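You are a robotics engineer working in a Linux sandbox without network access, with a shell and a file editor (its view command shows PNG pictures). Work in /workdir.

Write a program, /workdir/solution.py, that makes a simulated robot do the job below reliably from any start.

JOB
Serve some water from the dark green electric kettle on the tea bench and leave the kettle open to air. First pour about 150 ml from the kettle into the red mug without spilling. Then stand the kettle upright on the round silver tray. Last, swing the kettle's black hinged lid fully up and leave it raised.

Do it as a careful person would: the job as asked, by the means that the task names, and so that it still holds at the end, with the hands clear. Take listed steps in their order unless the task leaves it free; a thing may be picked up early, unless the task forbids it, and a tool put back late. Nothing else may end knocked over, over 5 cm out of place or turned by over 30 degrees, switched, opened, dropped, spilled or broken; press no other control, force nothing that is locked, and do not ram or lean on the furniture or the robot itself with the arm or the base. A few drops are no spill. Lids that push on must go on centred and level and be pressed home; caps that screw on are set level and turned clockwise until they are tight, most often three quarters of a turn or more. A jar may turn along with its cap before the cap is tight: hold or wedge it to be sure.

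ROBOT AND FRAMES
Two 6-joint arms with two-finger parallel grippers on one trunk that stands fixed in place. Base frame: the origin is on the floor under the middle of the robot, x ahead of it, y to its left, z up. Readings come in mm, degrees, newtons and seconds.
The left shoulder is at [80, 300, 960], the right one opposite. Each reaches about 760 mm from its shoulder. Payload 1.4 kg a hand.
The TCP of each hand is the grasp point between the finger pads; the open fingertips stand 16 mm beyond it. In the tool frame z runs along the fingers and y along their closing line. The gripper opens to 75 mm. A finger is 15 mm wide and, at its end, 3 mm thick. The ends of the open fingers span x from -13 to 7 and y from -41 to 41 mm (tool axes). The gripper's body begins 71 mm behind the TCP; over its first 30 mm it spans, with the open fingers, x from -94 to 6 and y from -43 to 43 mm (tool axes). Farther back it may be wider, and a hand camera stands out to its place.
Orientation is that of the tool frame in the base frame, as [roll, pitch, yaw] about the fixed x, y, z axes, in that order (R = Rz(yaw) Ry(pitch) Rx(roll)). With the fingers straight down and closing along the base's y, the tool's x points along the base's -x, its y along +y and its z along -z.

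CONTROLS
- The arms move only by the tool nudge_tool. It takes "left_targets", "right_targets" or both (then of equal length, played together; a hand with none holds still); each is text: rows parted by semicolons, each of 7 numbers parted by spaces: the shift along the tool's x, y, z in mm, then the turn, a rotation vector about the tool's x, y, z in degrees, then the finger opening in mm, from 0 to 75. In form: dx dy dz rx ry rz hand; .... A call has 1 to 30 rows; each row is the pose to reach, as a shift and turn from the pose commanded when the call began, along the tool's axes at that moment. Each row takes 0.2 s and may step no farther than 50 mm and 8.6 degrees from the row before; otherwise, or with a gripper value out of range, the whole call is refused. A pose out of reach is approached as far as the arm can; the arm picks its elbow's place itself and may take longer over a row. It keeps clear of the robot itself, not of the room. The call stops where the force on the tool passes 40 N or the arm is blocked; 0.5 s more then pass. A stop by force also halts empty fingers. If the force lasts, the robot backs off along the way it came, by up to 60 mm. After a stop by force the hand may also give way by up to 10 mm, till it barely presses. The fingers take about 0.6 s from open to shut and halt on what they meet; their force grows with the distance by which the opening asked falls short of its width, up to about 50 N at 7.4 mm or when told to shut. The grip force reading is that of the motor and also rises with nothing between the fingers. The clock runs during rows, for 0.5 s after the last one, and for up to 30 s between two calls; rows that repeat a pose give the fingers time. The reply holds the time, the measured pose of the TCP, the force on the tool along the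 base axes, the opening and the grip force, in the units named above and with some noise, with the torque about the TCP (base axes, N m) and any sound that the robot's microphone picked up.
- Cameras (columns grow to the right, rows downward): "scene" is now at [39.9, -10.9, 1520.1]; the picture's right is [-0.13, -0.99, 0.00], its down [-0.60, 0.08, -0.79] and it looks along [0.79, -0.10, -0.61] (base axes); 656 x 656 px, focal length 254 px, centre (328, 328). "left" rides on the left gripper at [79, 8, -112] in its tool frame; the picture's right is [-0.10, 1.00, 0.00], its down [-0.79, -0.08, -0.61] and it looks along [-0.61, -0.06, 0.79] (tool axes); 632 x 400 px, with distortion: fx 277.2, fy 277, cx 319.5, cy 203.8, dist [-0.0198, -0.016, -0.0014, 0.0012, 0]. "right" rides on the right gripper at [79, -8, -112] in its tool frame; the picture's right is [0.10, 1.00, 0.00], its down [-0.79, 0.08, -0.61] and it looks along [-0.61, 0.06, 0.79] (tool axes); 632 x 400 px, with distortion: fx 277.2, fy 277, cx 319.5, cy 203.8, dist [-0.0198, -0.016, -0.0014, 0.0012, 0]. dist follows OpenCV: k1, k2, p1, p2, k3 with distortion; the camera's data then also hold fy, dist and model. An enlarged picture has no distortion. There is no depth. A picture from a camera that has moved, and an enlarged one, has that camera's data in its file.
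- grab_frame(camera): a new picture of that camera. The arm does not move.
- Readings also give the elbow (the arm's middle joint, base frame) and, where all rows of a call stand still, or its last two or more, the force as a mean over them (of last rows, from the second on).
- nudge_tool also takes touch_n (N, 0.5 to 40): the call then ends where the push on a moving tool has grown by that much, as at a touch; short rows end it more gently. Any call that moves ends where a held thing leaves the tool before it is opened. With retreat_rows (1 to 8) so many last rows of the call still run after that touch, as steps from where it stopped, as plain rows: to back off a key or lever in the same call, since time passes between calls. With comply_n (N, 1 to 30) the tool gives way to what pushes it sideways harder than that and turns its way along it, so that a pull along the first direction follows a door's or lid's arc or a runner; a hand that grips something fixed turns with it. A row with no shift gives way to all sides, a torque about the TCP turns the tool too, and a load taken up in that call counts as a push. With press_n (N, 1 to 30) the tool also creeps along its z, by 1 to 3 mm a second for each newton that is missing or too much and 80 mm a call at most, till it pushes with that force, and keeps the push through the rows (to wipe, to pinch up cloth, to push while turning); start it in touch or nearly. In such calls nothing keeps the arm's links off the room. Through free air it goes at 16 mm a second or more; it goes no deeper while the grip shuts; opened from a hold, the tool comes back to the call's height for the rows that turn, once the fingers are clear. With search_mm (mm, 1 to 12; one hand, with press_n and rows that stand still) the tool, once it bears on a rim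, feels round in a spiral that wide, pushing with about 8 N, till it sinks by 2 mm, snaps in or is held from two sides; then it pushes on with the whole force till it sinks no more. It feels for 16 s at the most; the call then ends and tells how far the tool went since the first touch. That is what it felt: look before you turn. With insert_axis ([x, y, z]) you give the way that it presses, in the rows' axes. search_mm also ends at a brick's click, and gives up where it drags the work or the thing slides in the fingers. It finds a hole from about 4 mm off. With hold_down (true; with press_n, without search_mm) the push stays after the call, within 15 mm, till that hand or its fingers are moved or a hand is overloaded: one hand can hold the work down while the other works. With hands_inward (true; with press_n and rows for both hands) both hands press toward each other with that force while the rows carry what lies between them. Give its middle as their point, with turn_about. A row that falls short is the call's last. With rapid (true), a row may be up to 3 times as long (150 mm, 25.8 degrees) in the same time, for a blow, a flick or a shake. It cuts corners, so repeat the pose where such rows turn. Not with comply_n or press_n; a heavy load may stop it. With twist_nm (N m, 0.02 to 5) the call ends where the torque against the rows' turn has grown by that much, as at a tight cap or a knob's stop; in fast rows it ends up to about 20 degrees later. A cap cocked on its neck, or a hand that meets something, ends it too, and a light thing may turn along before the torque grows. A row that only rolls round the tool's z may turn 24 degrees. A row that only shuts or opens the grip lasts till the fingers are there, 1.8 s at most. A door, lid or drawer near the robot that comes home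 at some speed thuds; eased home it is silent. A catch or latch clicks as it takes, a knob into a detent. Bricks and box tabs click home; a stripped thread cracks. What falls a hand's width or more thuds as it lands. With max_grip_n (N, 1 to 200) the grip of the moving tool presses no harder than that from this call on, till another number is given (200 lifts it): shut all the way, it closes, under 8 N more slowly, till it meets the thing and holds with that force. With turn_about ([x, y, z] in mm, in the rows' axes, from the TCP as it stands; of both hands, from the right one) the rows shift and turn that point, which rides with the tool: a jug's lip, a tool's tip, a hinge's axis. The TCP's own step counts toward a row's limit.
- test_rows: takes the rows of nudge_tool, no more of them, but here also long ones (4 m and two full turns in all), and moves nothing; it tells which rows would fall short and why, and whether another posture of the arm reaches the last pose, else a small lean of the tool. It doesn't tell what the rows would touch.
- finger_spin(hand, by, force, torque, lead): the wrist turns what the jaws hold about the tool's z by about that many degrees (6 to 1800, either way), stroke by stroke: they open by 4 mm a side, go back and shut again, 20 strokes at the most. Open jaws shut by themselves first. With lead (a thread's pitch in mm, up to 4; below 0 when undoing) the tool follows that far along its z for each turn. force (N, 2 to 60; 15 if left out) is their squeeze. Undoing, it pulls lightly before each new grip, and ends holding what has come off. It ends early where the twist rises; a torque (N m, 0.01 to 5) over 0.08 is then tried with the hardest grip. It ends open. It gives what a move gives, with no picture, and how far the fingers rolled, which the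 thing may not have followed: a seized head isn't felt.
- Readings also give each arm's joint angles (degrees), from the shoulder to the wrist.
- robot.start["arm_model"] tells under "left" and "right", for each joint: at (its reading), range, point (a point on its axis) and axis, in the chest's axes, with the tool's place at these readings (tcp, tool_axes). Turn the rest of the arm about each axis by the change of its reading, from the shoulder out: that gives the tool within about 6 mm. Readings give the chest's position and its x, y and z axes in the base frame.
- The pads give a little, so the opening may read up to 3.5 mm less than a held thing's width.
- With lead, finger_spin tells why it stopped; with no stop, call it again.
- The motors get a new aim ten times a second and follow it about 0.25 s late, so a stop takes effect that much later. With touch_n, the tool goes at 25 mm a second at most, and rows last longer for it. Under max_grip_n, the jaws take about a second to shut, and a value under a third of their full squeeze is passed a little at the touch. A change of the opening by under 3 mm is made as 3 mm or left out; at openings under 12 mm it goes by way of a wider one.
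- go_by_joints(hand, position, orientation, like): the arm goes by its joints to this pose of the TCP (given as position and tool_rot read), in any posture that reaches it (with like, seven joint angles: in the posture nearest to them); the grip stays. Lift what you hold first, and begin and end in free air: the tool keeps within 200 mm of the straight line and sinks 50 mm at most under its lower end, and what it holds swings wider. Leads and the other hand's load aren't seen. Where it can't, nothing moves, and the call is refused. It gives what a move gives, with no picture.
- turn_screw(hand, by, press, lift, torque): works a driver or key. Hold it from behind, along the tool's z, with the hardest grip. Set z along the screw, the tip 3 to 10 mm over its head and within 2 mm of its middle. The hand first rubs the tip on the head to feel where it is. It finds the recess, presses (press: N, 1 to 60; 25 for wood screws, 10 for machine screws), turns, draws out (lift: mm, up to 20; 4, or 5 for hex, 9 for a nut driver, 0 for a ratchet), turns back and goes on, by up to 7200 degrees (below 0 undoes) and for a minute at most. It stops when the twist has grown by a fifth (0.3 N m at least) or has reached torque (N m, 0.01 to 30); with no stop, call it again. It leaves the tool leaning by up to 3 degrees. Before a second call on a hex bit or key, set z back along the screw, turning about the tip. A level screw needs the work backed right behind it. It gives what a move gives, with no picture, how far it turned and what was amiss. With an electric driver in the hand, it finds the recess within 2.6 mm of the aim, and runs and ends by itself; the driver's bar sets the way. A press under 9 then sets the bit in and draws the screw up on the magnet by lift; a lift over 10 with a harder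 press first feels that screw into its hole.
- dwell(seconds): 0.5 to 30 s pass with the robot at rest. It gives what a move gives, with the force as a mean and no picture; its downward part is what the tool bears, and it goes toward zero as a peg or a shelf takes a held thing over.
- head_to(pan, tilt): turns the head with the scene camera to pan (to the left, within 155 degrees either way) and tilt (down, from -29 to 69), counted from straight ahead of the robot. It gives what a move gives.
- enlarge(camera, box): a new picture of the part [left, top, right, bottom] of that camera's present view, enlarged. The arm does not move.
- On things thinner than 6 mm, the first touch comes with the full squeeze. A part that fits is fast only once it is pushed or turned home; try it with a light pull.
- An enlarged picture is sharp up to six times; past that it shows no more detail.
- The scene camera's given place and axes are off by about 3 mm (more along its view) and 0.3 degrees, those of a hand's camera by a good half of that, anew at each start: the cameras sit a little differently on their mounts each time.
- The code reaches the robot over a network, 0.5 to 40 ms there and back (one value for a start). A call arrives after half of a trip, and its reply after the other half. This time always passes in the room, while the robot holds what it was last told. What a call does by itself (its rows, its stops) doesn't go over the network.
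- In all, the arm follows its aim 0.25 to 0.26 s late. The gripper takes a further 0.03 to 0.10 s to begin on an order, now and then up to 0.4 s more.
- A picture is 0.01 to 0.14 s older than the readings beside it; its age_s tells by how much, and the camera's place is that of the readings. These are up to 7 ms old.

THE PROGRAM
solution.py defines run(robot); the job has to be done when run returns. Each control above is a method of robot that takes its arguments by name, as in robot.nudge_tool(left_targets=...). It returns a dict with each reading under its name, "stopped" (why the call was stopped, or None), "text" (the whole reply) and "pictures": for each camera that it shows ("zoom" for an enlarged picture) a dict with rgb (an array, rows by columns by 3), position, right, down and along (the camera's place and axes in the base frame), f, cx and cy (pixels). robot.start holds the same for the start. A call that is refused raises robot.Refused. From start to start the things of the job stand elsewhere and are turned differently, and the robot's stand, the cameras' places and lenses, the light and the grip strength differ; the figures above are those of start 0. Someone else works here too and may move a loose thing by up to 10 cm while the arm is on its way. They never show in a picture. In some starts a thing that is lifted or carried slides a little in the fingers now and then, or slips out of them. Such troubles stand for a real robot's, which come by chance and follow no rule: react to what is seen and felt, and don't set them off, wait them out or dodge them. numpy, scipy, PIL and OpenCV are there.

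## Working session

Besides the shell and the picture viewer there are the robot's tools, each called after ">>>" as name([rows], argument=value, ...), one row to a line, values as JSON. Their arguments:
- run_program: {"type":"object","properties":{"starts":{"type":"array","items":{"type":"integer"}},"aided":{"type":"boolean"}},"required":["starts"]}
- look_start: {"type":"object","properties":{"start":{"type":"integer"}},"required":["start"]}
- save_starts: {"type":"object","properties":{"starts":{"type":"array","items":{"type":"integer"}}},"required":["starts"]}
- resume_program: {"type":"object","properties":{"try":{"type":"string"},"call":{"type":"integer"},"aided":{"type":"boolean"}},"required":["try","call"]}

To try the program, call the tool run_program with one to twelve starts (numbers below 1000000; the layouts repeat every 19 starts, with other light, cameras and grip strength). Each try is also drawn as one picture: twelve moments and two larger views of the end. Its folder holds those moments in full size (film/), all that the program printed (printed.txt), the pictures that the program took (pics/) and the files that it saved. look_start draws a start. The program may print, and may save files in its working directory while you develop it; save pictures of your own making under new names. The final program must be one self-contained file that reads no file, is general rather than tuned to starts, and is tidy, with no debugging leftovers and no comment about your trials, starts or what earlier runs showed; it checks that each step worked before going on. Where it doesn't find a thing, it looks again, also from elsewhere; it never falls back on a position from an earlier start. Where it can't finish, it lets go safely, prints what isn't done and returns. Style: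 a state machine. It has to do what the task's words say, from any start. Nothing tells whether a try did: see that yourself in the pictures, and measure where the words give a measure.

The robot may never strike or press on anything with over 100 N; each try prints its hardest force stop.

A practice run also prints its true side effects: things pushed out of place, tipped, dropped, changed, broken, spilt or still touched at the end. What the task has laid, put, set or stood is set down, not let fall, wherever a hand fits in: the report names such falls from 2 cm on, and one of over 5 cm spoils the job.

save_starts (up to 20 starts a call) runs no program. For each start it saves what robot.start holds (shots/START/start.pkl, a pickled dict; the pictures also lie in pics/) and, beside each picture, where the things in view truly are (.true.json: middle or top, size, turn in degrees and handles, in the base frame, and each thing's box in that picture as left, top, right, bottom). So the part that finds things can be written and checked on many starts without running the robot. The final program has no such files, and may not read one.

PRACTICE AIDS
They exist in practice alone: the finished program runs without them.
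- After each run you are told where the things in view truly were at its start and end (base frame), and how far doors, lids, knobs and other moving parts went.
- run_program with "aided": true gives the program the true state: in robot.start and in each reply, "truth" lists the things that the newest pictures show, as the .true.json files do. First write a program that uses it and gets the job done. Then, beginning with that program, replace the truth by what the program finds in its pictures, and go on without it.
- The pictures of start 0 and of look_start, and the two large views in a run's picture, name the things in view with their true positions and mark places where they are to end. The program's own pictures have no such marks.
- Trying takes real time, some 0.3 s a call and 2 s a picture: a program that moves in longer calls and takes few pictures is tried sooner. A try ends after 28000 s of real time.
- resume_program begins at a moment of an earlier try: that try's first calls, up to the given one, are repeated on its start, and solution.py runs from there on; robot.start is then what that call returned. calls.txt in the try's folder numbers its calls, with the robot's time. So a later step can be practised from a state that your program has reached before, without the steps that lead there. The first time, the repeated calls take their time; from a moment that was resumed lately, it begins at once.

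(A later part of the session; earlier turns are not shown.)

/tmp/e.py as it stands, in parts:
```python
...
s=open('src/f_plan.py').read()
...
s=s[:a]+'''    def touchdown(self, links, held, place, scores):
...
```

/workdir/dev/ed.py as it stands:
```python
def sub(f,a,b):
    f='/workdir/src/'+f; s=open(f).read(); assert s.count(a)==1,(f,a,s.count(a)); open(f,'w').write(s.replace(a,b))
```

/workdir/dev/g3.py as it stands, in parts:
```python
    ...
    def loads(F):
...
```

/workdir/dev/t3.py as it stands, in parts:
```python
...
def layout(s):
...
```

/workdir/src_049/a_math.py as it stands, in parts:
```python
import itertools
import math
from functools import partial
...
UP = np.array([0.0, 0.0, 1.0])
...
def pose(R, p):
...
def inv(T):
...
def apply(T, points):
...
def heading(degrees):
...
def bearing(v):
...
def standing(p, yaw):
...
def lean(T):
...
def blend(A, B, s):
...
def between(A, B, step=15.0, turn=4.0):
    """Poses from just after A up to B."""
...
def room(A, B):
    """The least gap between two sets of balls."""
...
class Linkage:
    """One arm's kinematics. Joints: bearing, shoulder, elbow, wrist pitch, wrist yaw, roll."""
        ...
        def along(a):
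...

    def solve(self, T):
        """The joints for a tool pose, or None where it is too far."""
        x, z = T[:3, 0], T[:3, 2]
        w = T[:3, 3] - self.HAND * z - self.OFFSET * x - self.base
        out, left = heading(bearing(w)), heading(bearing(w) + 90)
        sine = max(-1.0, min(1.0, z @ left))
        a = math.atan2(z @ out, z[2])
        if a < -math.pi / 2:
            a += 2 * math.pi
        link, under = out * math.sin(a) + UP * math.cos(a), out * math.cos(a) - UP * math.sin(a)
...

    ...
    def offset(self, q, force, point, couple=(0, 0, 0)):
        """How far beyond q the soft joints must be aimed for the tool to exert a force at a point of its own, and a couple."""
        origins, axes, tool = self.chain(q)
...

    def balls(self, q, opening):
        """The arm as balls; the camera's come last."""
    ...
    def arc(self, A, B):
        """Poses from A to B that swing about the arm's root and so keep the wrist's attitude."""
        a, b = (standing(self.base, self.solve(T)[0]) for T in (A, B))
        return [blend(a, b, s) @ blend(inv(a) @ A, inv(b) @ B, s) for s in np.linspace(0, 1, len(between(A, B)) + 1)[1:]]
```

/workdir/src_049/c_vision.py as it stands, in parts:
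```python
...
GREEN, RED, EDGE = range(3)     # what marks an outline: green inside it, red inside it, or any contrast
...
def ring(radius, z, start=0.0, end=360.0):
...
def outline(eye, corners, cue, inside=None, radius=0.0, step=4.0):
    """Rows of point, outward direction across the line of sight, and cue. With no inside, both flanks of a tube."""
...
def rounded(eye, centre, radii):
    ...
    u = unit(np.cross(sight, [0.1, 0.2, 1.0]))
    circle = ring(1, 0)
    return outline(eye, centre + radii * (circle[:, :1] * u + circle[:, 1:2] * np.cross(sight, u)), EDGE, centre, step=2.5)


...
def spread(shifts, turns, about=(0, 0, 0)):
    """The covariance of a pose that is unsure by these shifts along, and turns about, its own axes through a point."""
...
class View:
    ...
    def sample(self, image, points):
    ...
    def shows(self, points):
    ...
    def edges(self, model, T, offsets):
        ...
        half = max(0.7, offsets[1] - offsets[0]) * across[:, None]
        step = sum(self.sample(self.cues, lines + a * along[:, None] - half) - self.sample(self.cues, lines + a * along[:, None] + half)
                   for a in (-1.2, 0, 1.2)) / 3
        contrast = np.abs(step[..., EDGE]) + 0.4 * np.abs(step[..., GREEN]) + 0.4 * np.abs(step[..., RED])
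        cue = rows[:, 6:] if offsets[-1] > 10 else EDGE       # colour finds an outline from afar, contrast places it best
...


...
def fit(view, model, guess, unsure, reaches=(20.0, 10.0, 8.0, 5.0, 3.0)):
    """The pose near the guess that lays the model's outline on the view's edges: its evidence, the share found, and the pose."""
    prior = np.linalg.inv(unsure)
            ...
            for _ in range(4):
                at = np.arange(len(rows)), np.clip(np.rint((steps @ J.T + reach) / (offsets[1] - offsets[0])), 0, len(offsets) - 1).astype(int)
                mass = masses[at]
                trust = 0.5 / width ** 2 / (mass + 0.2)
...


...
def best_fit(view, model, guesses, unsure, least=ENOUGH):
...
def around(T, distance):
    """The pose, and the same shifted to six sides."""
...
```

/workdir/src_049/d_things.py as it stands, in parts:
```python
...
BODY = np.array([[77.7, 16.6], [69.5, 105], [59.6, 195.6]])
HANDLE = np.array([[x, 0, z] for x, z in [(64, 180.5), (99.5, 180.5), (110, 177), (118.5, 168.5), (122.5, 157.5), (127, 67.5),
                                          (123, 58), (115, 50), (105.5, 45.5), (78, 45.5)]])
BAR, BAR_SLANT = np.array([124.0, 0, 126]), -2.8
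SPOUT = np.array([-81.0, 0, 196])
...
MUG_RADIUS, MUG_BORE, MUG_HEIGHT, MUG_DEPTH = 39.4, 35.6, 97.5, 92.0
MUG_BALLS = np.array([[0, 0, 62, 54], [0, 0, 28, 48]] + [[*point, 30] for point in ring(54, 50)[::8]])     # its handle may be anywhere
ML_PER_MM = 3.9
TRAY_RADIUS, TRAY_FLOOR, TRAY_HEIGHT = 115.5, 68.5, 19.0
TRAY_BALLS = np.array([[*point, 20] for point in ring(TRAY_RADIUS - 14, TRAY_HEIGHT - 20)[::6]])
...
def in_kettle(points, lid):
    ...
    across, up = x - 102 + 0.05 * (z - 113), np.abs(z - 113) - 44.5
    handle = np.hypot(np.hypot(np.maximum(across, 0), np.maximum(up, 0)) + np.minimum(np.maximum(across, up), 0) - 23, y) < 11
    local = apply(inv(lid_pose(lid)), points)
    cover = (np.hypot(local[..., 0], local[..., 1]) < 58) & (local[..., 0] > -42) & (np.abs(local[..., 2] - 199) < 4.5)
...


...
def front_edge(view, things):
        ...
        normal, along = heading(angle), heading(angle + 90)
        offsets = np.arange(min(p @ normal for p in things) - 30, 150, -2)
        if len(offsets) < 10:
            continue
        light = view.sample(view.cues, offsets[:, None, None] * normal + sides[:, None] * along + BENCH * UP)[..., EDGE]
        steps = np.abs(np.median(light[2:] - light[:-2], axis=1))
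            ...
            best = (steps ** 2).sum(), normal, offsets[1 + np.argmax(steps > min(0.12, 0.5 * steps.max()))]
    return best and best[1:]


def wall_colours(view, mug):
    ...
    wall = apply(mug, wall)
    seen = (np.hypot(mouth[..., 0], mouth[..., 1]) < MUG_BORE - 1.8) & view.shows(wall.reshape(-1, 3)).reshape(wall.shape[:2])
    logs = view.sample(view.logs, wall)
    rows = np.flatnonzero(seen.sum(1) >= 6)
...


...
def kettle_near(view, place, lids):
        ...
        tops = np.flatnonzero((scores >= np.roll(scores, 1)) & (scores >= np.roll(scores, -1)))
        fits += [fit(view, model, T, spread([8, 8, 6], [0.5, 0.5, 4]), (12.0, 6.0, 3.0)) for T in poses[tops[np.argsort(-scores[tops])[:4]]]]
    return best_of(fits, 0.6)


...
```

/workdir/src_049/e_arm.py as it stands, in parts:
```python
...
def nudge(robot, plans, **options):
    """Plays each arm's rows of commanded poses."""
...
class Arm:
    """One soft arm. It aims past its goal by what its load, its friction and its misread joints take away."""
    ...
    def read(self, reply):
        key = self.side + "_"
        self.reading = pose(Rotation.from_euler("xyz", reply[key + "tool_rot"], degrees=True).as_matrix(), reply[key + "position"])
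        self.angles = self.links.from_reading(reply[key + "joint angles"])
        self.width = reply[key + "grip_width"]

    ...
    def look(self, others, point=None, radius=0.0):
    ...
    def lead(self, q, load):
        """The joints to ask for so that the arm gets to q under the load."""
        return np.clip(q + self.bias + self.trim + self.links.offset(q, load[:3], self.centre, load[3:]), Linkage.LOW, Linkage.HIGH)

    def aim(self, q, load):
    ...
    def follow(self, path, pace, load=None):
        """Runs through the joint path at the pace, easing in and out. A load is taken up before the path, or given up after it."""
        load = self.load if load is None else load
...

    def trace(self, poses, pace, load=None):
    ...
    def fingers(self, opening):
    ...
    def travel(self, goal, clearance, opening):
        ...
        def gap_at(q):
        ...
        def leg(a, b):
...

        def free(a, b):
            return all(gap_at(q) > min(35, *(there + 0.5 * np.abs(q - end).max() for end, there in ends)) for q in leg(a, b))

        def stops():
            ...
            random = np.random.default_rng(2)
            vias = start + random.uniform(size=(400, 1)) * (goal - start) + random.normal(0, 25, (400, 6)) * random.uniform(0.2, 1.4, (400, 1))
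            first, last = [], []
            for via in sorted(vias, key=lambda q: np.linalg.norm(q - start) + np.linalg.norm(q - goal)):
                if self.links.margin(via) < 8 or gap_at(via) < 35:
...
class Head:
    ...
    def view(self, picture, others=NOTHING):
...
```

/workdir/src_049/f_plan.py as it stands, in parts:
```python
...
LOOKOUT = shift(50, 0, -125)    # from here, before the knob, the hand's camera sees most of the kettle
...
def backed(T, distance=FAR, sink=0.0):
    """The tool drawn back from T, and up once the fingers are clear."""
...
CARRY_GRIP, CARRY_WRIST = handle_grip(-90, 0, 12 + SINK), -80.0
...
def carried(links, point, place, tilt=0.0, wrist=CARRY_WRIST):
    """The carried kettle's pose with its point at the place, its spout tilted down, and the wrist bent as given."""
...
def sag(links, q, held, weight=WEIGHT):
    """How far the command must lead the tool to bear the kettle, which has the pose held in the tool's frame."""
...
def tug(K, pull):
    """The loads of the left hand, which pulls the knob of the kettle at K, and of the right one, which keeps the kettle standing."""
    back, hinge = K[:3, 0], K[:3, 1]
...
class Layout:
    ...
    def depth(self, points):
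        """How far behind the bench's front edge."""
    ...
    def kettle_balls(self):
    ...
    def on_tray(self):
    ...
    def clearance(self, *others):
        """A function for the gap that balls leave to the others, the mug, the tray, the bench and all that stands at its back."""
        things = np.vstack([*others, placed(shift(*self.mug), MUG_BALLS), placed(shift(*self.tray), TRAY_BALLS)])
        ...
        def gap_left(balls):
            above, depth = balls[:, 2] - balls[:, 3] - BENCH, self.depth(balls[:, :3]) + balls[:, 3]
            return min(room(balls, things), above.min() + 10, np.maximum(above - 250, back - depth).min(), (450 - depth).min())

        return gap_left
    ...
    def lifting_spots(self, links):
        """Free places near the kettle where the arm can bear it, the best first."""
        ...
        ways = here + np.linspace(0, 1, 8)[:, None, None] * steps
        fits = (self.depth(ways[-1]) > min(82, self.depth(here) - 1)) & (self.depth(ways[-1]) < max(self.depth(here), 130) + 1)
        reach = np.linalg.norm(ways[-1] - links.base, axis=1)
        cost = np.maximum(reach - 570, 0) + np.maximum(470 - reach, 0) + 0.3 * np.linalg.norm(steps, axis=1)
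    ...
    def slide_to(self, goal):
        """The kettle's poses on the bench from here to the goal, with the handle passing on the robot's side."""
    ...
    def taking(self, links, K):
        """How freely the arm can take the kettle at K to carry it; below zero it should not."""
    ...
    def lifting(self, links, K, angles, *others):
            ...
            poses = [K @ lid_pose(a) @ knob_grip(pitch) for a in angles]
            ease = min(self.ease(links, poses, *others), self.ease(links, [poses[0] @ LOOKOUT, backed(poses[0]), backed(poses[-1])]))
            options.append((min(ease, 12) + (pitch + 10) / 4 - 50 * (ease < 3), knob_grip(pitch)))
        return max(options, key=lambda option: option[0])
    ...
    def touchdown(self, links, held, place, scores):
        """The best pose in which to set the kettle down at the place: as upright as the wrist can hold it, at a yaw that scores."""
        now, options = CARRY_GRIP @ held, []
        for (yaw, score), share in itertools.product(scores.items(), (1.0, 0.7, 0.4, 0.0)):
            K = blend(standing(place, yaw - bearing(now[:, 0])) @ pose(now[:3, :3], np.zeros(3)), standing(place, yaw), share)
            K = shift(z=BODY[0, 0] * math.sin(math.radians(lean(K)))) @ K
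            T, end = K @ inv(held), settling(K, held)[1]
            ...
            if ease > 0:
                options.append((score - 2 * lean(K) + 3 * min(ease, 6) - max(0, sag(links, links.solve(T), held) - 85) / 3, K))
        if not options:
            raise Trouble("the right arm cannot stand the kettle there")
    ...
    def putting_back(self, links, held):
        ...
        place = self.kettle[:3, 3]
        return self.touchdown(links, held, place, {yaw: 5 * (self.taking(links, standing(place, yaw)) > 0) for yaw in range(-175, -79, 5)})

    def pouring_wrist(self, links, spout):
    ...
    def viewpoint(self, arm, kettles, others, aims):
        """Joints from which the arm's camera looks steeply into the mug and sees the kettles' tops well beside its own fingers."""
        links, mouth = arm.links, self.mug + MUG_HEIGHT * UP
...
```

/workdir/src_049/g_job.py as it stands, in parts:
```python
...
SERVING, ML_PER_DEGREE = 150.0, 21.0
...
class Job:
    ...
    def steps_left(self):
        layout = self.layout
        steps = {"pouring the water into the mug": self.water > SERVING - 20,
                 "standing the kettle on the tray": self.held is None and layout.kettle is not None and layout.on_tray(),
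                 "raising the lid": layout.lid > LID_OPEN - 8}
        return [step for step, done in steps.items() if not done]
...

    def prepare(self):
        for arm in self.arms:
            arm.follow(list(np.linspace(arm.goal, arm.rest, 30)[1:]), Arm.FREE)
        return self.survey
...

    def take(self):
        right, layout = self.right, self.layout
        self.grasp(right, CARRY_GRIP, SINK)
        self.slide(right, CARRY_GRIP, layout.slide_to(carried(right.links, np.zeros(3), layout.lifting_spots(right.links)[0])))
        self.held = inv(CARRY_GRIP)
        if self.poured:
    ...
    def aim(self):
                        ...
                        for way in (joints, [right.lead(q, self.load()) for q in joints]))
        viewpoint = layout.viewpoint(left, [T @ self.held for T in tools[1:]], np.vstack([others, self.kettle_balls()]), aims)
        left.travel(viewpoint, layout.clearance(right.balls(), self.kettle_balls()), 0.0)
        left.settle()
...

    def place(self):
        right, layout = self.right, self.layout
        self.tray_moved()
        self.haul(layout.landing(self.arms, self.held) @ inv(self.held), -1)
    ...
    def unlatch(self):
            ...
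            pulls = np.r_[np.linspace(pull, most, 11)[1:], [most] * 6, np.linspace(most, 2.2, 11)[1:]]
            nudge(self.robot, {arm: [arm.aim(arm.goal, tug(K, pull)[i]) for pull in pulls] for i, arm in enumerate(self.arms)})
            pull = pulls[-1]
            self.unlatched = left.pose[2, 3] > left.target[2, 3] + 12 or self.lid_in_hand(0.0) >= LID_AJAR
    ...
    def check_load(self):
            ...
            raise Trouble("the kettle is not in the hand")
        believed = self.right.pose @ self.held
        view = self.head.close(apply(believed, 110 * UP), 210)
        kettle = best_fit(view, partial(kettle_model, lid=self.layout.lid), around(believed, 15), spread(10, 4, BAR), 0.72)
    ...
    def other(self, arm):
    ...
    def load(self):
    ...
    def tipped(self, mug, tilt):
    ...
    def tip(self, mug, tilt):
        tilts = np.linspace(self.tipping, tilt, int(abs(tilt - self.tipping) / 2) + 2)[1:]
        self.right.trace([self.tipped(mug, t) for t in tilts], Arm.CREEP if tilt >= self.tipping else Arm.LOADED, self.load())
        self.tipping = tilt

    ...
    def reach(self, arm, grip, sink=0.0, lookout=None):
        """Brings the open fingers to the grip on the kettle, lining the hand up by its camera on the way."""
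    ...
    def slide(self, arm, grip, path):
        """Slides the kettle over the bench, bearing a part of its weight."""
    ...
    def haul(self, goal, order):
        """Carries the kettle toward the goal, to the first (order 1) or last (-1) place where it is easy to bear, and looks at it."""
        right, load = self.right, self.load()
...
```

```bash
cd /workdir/src && awk 'length>120 && length<=124{print FILENAME": "$0}' a_math.py c_vision.py d_things.py e_arm.py f_plan.py g_job.py
```

```text
a_math.py:         return np.array([self.base, shoulder, elbow, fore, wrist, wrist]), np.array([UP, left, left, left, -under, z]), tool
a_math.py:         links = np.vstack([origins[1] + s[3:] * (origins[2] - origins[1]), origins[2] + s[1:] * (origins[3] - origins[2])])
a_math.py:         return [blend(a, b, s) @ blend(inv(a) @ A, inv(b) @ B, s) for s in np.linspace(0, 1, len(between(A, B)) + 1)[1:]]
c_vision.py:     return np.vstack([outline(eye, np.column_stack([r * np.cos(a), r * np.sin(a), z]), cue, UP * z.mean()) for a in angles])
c_vision.py:     return outline(eye, centre + radii * (circle[:, :1] * u + circle[:, 1:2] * np.cross(sight, u)), EDGE, centre, step=2.5)
c_vision.py:         self.cues = np.dstack([np.clip((hue - 0.12) / 0.24, 0, 1), np.clip((-hue - 0.12) / 0.6, 0, 1), self.logs.mean(2)])
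c_vision.py:         cue = rows[:, 6:] if offsets[-1] > 10 else EDGE       # colour finds an outline from afar, contrast places it best
d_things.py: GAUGE = np.array([r * heading(a) + z * UP for r, a, z in [(76.8, -111.5, 35), (65.8, -111.5, 145.5), (65.8, -92.7, 145.5),
d_things.py:     """The places at this height of the picture's green or red patches that cover so many square mm and lie within reach."""
e_arm.py:         """Takes note that what its camera saw at one pose truly has another; the seen turn is unsure by so many degrees."""
f_plan.py:     """The poses of the kettle and of the tool once it has turned upright from K, where it leans on the edge of its foot."""
f_plan.py:         """How freely an arm takes all these poses: the least of its joint margins and of its gaps, a degree for 1.5 mm."""
f_plan.py:         """Tool poses that carry the kettle from A to above B: low, but well over the mug's height wherever that is near."""
f_plan.py:         """The best score, with its grips, for the right hand to hold the kettle at K while the left one tugs at the lid."""
g_job.py:         print("\n".join("Not done: " + step for step in self.steps_left()) or "Done: about %.0f ml poured." % self.water)
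g_job.py:                  "standing the kettle on the tray": self.held is None and layout.kettle is not None and layout.on_tray(),
g_job.py:         """The pouring kettle's pose. The view tells well in what direction the spout lies, and the right arm how high."""
g_job.py:         kettle = best_fit(view, partial(kettle_model, lid=self.layout.lid), around(believed, 15), spread(10, 4, BAR), 0.72)
g_job.py:         seen = best_fit(arm.look(self.other(arm).balls()), model, around(K, scatter), spread(scatter, 1 + scatter / 8, BAR))
```

```bash
cd /workdir && cat > /tmp/tidy.py <<'E'
exec(open('/workdir/dev/ed.py').read())
A,C,T,M,P,J='a_math.py','c_vision.py','d_things.py','e_arm.py','f_plan.py','g_job.py'
sub(A,'import itertools\n','''"""Pours 150 ml from the green kettle into the red mug, stands the kettle on the tray, and raises its lid.

The head camera finds the things by fitting their outlines, and each hand is lined up by its own camera before it
grips. The right hand carries and pours while the left camera watches the spout and the water in the mug. Then the
right hand holds the kettle down while the left one frees the lid, and the left one swings the lid up.
"""
import itertools
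''')
sub(A,'''        return np.array([self.base, shoulder, elbow, fore, wrist, wrist]), np.array([UP, left, left, left, -under, z]), tool
''','''        origins = np.array([self.base, shoulder, elbow, fore, wrist, wrist])
        return origins, np.array([UP, left, left, left, -under, z]), tool
''')
sub(A,'''    def solve(self, T):
        """The joints for a tool pose, or None where it is too far."""
        x, z = T[:3, 0], T[:3, 2]
        w = T[:3, 3] - self.HAND * z - self.OFFSET * x - self.base
''','''    def wrist(self, T):
        """The way from the arm's root to its wrist, for a tool pose."""
        return apply(T, [-self.OFFSET, 0, -self.HAND]) - self.base

    def solve(self, T):
        """The joints for a tool pose, or None where it is too far."""
        x, z, w = T[:3, 0], T[:3, 2], self.wrist(T)
''')
sub(A,'''        links = np.vstack([origins[1] + s[3:] * (origins[2] - origins[1]), origins[2] + s[1:] * (origins[3] - origins[2])])
''','''        shoulder, elbow, fore = origins[1:4]
        links = np.vstack([shoulder + s[3:] * (elbow - shoulder), elbow + s[1:] * (fore - elbow)])
''')
sub(A,'''        a, b = (standing(self.base, self.solve(T)[0]) for T in (A, B))
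        return [blend(a, b, s) @ blend(inv(a) @ A, inv(b) @ B, s) for s in np.linspace(0, 1, len(between(A, B)) + 1)[1:]]
''','''        a, b = (standing(self.base, bearing(self.wrist(T))) for T in (A, B))
        shares = np.linspace(0, 1, len(between(A, B)) + 1)[1:]
        return [blend(a, b, s) @ blend(inv(a) @ A, inv(b) @ B, s) for s in shares]
''')
sub(A,'"""How far beyond q the soft joints must be aimed for the tool to exert a force at a point of its own, and a couple."""','"""How far beyond q the soft joints must aim for the tool to exert a force at its point, and a couple."""')
sub(C,'''    return np.vstack([outline(eye, np.column_stack([r * np.cos(a), r * np.sin(a), z]), cue, UP * z.mean()) for a in angles])
''','''    sides = [np.column_stack([r * np.cos(a), r * np.sin(a), z]) for a in angles]
    return np.vstack([outline(eye, side, cue, UP * z.mean()) for side in sides])
''')
sub(C,'''    circle = ring(1, 0)
    return outline(eye, centre + radii * (circle[:, :1] * u + circle[:, 1:2] * np.cross(sight, u)), EDGE, centre, step=2.5)
''','''    circle = ring(1, 0)[:, :2] @ [u, np.cross(sight, u)]
    return outline(eye, centre + radii * circle, EDGE, centre, step=2.5)
''')
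sub(C,'''        self.cues = np.dstack([np.clip((hue - 0.12) / 0.24, 0, 1), np.clip((-hue - 0.12) / 0.6, 0, 1), self.logs.mean(2)])
''','''        green, red = np.clip((hue - 0.12) / 0.24, 0, 1), np.clip((-hue - 0.12) / 0.6, 0, 1)
        self.cues = np.dstack([green, red, self.logs.mean(2)])
''')
sub(C,'''        step = sum(self.sample(self.cues, lines + a * along[:, None] - half) - self.sample(self.cues, lines + a * along[:, None] + half)
                   for a in (-1.2, 0, 1.2)) / 3
''','''        beside = [lines + a * along[:, None] for a in (-1.2, 0, 1.2)]
        step = sum(self.sample(self.cues, line - half) - self.sample(self.cues, line + half) for line in beside) / 3
''')
sub(C,'''        cue = rows[:, 6:] if offsets[-1] > 10 else EDGE       # colour finds an outline from afar, contrast places it best
''','''        cue = rows[:, 6:] if offsets[-1] > 10 else EDGE     # colour finds an outline from afar, contrast places it
''')
sub(C,'''"""The pose near the guess that lays the model's outline on the view's edges: its evidence, the share found, and the pose."""''','''"""Lays the model's outline on the view's edges near the guess; gives the evidence, the share found and the pose."""''')
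sub(C,'''                at = np.arange(len(rows)), np.clip(np.rint((steps @ J.T + reach) / (offsets[1] - offsets[0])), 0, len(offsets) - 1).astype(int)
''','''                cells = np.rint((steps @ J.T + reach) / (offsets[1] - offsets[0])).astype(int)
                at = np.arange(len(rows)), np.clip(cells, 0, len(offsets) - 1)
''')
sub(T,'''HANDLE = np.array([[x, 0, z] for x, z in [(64, 180.5), (99.5, 180.5), (110, 177), (118.5, 168.5), (122.5, 157.5), (127, 67.5),
                                          (123, 58), (115, 50), (105.5, 45.5), (78, 45.5)]])
''','''HANDLE = np.array([[x, 0, z] for x, z in [(64, 180.5), (99.5, 180.5), (110, 177), (118.5, 168.5), (122.5, 157.5),
                                          (127, 67.5), (123, 58), (115, 50), (105.5, 45.5), (78, 45.5)]])
''')
sub(T,'''GAUGE = np.array([r * heading(a) + z * UP for r, a, z in [(76.8, -111.5, 35), (65.8, -111.5, 145.5), (65.8, -92.7, 145.5),
                                                          (76.8, -92.7, 35), (76.8, -111.5, 35)]])
''','''GAUGE = np.array([r * heading(a) + z * UP for r, a, z in [(76.8, -111.5, 35), (65.8, -111.5, 145.5),
                                                          (65.8, -92.7, 145.5), (76.8, -92.7, 35), (76.8, -111.5, 35)]])
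''')
sub(T,'''MUG_BALLS = np.array([[0, 0, 62, 54], [0, 0, 28, 48]] + [[*point, 30] for point in ring(54, 50)[::8]])     # its handle may be anywhere
''','''MUG_BALLS = np.array([[0, 0, 62, 54], [0, 0, 28, 48]]
                     + [[*point, 30] for point in ring(54, 50)[::8]])       # its handle may be anywhere
''')
sub(T,'''    handle = np.hypot(np.hypot(np.maximum(across, 0), np.maximum(up, 0)) + np.minimum(np.maximum(across, up), 0) - 23, y) < 11
''','''    loop = np.hypot(np.maximum(across, 0), np.maximum(up, 0)) + np.minimum(np.maximum(across, up), 0) - 23
    handle = np.hypot(loop, y) < 11
''')
sub(T,'"""The places at this height of the picture\'s green or red patches that cover so many square mm and lie within reach."""','"""The places, at this height and within reach, of the green or red patches that cover so many square mm."""')
sub(T,'''    seen = (np.hypot(mouth[..., 0], mouth[..., 1]) < MUG_BORE - 1.8) & view.shows(wall.reshape(-1, 3)).reshape(wall.shape[:2])
''','''    seen = np.hypot(mouth[..., 0], mouth[..., 1]) < MUG_BORE - 1.8
    seen &= view.shows(wall.reshape(-1, 3)).reshape(seen.shape)
''')
sub(T,'''        fits += [fit(view, model, T, spread([8, 8, 6], [0.5, 0.5, 4]), (12.0, 6.0, 3.0)) for T in poses[tops[np.argsort(-scores[tops])[:4]]]]
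''','''        likely = poses[tops[np.argsort(-scores[tops])[:4]]]
        fits += [fit(view, model, T, spread([8, 8, 6], [0.5, 0.5, 4]), (12.0, 6.0, 3.0)) for T in likely]
''')
sub(T,'''        offsets = np.arange(min(p @ normal for p in things) - 30, 150, -2)
        if len(offsets) < 10:
            continue
''','''        offsets = np.arange(max(170, min(p @ normal for p in things) - 30), 150, -2)
''')
sub(T,'    return best and best[1:]\n','    return best[1:]\n')
sub(M,'''        self.reading = pose(Rotation.from_euler("xyz", reply[key + "tool_rot"], degrees=True).as_matrix(), reply[key + "position"])
''','''        axes = Rotation.from_euler("xyz", reply[key + "tool_rot"], degrees=True).as_matrix()
        self.reading = pose(axes, reply[key + "position"])
''')
sub(M,'''        return np.clip(q + self.bias + self.trim + self.links.offset(q, load[:3], self.centre, load[3:]), Linkage.LOW, Linkage.HIGH)
''','''        offset = self.links.offset(q, load[:3], self.centre, load[3:])
        return np.clip(q + self.bias + self.trim + offset, Linkage.LOW, Linkage.HIGH)
''')
sub(M,'"""Runs through the joint path at the pace, easing in and out. A load is taken up before the path, or given up after it."""','"""Runs through the joint path at the pace. A load is taken up before the path, or given up after it."""')
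sub(M,'"""Takes note that what its camera saw at one pose truly has another; the seen turn is unsure by so many degrees."""','"""Notes that what its camera saw at one pose truly has another; the seen turn is unsure by so many degrees."""')
sub(M,'''        def free(a, b):
            return all(gap_at(q) > min(35, *(there + 0.5 * np.abs(q - end).max() for end, there in ends)) for q in leg(a, b))
''','''        def needed(q):
            return min(35, *(there + 0.5 * np.abs(q - end).max() for end, there in ends))

        def free(a, b):
            return all(gap_at(q) > needed(q) for q in leg(a, b))
''')
sub(M,'''            vias = start + random.uniform(size=(400, 1)) * (goal - start) + random.normal(0, 25, (400, 6)) * random.uniform(0.2, 1.4, (400, 1))
''','''            vias = start + random.uniform(size=(400, 1)) * (goal - start)
            vias += random.normal(0, 25, (400, 6)) * random.uniform(0.2, 1.4, (400, 1))
''')
sub(P,'"""The poses of the kettle and of the tool once it has turned upright from K, where it leans on the edge of its foot."""','"""The kettle\'s and the tool\'s poses once it has turned upright from K, where it leans on the edge of its foot."""')
sub(P,'"""The loads of the left hand, which pulls the knob of the kettle at K, and of the right one, which keeps the kettle standing."""','"""The loads of the left hand, which pulls the knob of the kettle at K, and of the right, which holds it down."""')
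sub(P,'"""A function for the gap that balls leave to the others, the mug, the tray, the bench and all that stands at its back."""','"""A function for the gap that balls leave to the others, the mug, the tray, the bench and its back row."""')
sub(P,'''            return min(room(balls, things), above.min() + 10, np.maximum(above - 250, back - depth).min(), (450 - depth).min())
''','''            back_row, wall = np.maximum(above - 250, back - depth), 450 - depth
            return min(room(balls, things), above.min() + 10, back_row.min(), wall.min())
''')
sub(P,'"""How freely an arm takes all these poses: the least of its joint margins and of its gaps, a degree for 1.5 mm."""','"""How freely an arm takes all these poses: the least of its joint margins and gaps, a degree for 1.5 mm."""')
sub(P,'''        fits = (self.depth(ways[-1]) > min(82, self.depth(here) - 1)) & (self.depth(ways[-1]) < max(self.depth(here), 130) + 1)
''','''        depths = self.depth(ways[-1])
        fits = (depths > min(82, self.depth(here) - 1)) & (depths < max(self.depth(here), 130) + 1)
''')
sub(P,'"""Tool poses that carry the kettle from A to above B: low, but well over the mug\'s height wherever that is near."""','"""Tool poses that carry the kettle from A to above B: low, but well over the mug where that is near."""')
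sub(P,'''            ease = min(self.ease(links, poses, *others), self.ease(links, [poses[0] @ LOOKOUT, backed(poses[0]), backed(poses[-1])]))
''','''            approach = [poses[0] @ LOOKOUT, backed(poses[0]), backed(poses[-1])]
            ease = min(self.ease(links, poses, *others), self.ease(links, approach))
''')
sub(P,'"""The best score, with its grips, for the right hand to hold the kettle at K while the left one tugs at the lid."""','"""The best score, with its grips, for the right hand to hold the kettle at K while the left tugs at the lid."""')
sub(P,'"""The best pose in which to set the kettle down at the place: as upright as the wrist can hold it, at a yaw that scores."""','"""The kettle\'s best pose for setting down at the place: as upright as the wrist allows, at a yaw that scores."""')
sub(P,'''            K = blend(standing(place, yaw - bearing(now[:, 0])) @ pose(now[:3, :3], np.zeros(3)), standing(place, yaw), share)
''','''            hanging = standing(place, yaw - bearing(now[:, 0])) @ pose(now[:3, :3], np.zeros(3))
            K = blend(hanging, standing(place, yaw), share)
''')
sub(P,'''                options.append((score - 2 * lean(K) + 3 * min(ease, 6) - max(0, sag(links, links.solve(T), held) - 85) / 3, K))
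''','''                strain = max(0, sag(links, links.solve(T), held) - 85)
                options.append((score - 2 * lean(K) + 3 * min(ease, 6) - strain / 3, K))
''')
sub(P,'''        return self.touchdown(links, held, place, {yaw: 5 * (self.taking(links, standing(place, yaw)) > 0) for yaw in range(-175, -79, 5)})
''','''        scores = {yaw: 5 * (self.taking(links, standing(place, yaw)) > 0) for yaw in range(-175, -79, 5)}
        return self.touchdown(links, held, place, scores)
''')
sub(P,'"""Joints from which the arm\'s camera looks steeply into the mug and sees the kettles\' tops well beside its own fingers."""','"""Joints from which the arm\'s camera looks steeply into the mug and sees the kettles\' tops past its fingers."""')
sub(J,'''        print("\\n".join("Not done: " + step for step in self.steps_left()) or "Done: about %.0f ml poured." % self.water)
''','''        left_over = "\\n".join("Not done: " + step for step in self.steps_left())
        print(left_over or "Done: about %.0f ml poured." % self.water)
''')
sub(J,'''        steps = {"pouring the water into the mug": self.water > SERVING - 20,
                 "standing the kettle on the tray": self.held is None and layout.kettle is not None and layout.on_tray(),
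''','''        stands = self.held is None and layout.kettle is not None
        steps = {"pouring the water into the mug": self.water > SERVING - 20,
                 "standing the kettle on the tray": stands and layout.on_tray(),
''')
sub(J,'''        self.slide(right, CARRY_GRIP, layout.slide_to(carried(right.links, np.zeros(3), layout.lifting_spots(right.links)[0])))
''','''        spot = layout.lifting_spots(right.links)[0]
        self.slide(right, CARRY_GRIP, layout.slide_to(carried(right.links, np.zeros(3), spot)))
''')
sub(J,'''        viewpoint = layout.viewpoint(left, [T @ self.held for T in tools[1:]], np.vstack([others, self.kettle_balls()]), aims)
''','''        kettles = [T @ self.held for T in tools[1:]]
        viewpoint = layout.viewpoint(left, kettles, np.vstack([others, self.kettle_balls()]), aims)
''')
sub(J,'''            nudge(self.robot, {arm: [arm.aim(arm.goal, tug(K, pull)[i]) for pull in pulls] for i, arm in enumerate(self.arms)})
''','''            loads = dict(zip(self.arms, zip(*(tug(K, pull) for pull in pulls))))
            nudge(self.robot, {arm: [arm.aim(arm.goal, load) for load in loads[arm]] for arm in self.arms})
''')
sub(J,'"""The pouring kettle\'s pose. The view tells well in what direction the spout lies, and the right arm how high."""','"""The pouring kettle\'s pose. The view tells in what direction the spout lies, and the right arm how high."""')
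sub(J,'''        believed = self.right.pose @ self.held
''','''        believed, model = self.right.pose @ self.held, partial(kettle_model, lid=self.layout.lid)
''')
sub(J,'best_fit(view, partial(kettle_model, lid=self.layout.lid), around(believed, 15)','best_fit(view, model, around(believed, 15)')
sub(J,'''        seen = best_fit(arm.look(self.other(arm).balls()), model, around(K, scatter), spread(scatter, 1 + scatter / 8, BAR))
''','''        view = arm.look(self.other(arm).balls())
        seen = best_fit(view, model, around(K, scatter), spread(scatter, 1 + scatter / 8, BAR))
''')
sub(J,'''        self.right.trace([self.tipped(mug, t) for t in tilts], Arm.CREEP if tilt >= self.tipping else Arm.LOADED, self.load())
''','''        pace = Arm.CREEP if tilt >= self.tipping else Arm.LOADED
        self.right.trace([self.tipped(mug, t) for t in tilts], pace, self.load())
''')
sub(J,'"""Carries the kettle toward the goal, to the first (order 1) or last (-1) place where it is easy to bear, and looks at it."""','"""Carries the kettle to the first (order 1) or last (-1) easy place toward the goal, and looks at it there."""')
sub(J,'''    def take(self):
''','''    def take(self):
        """Grips the kettle for carrying, slides it to where it is easy to bear, and lifts it."""
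''')
sub(J,'''    def place(self):
''','''    def place(self):
        """Stands the kettle on the tray."""
''')
sub(J,'''    def prepare(self):
''','''    def prepare(self):
        """Takes the hands out of the head camera's way."""
''')
E
python3 /tmp/tidy.py && ./build.sh && awk 'length>120{print NR": "$0}' solution.py; grep -n -i -E "start [0-9]|trial|earlier|debug|truth|open\(|imwrite|pickle" solution.py; python3 /tmp/l3.py; python3 dev/fz.py n 1
```

```text
995:         """The kettle's best pose for setting down at the place: as upright as the wrist allows, at a yaw that scores."""
3:2(0.0) 82:83(0.5) 3:2(0.0) 82:83(0.5) 3:2(0.0) 82:82(0.7) 3:2(0.0) 82:82(2.0) 3:2(0.0) 82:82(0.4) 3:2(0.0) 82:83(0.6) 3:2(0.0) 82:82(0.5) 3:2(0.0) 82:81(3.3) 3:2(0.0) 82:82(0.2) 3:2(0.0) 82:82(0.4) 3:2(0.0) 82:83(1.5) 3:1(0.0) 82:82(0.4) 3:2(0.0) 82:82(0.2) 3:2(0.0) 82:82(0.5) 3:2(0.0) 82:82(1.1) 3:2(0.0) 82:82(1.5) 3:2(0.0) 82:82(2.0) 3:2(0.0) 82:82(3.3) 82:82(0.4)
None {'ok': 19} turns [7 6 4 1 1]
```

```bash
cd /workdir && python3 - <<'E'
exec(open('dev/ed.py').read())
sub('f_plan.py',"The kettle's best pose for setting down at the place: as upright as the wrist allows, at a yaw that scores.","The kettle's pose for setting down at the place: as upright as the wrist allows, at a yaw that scores.")
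E
./build.sh && rm -rf src_050 && cp -r src src_050 && cp solution.py final_050.py && tail -5 solution.py
```

```text
                self.park(arm)


def run(robot):
    Job(robot).run()
```

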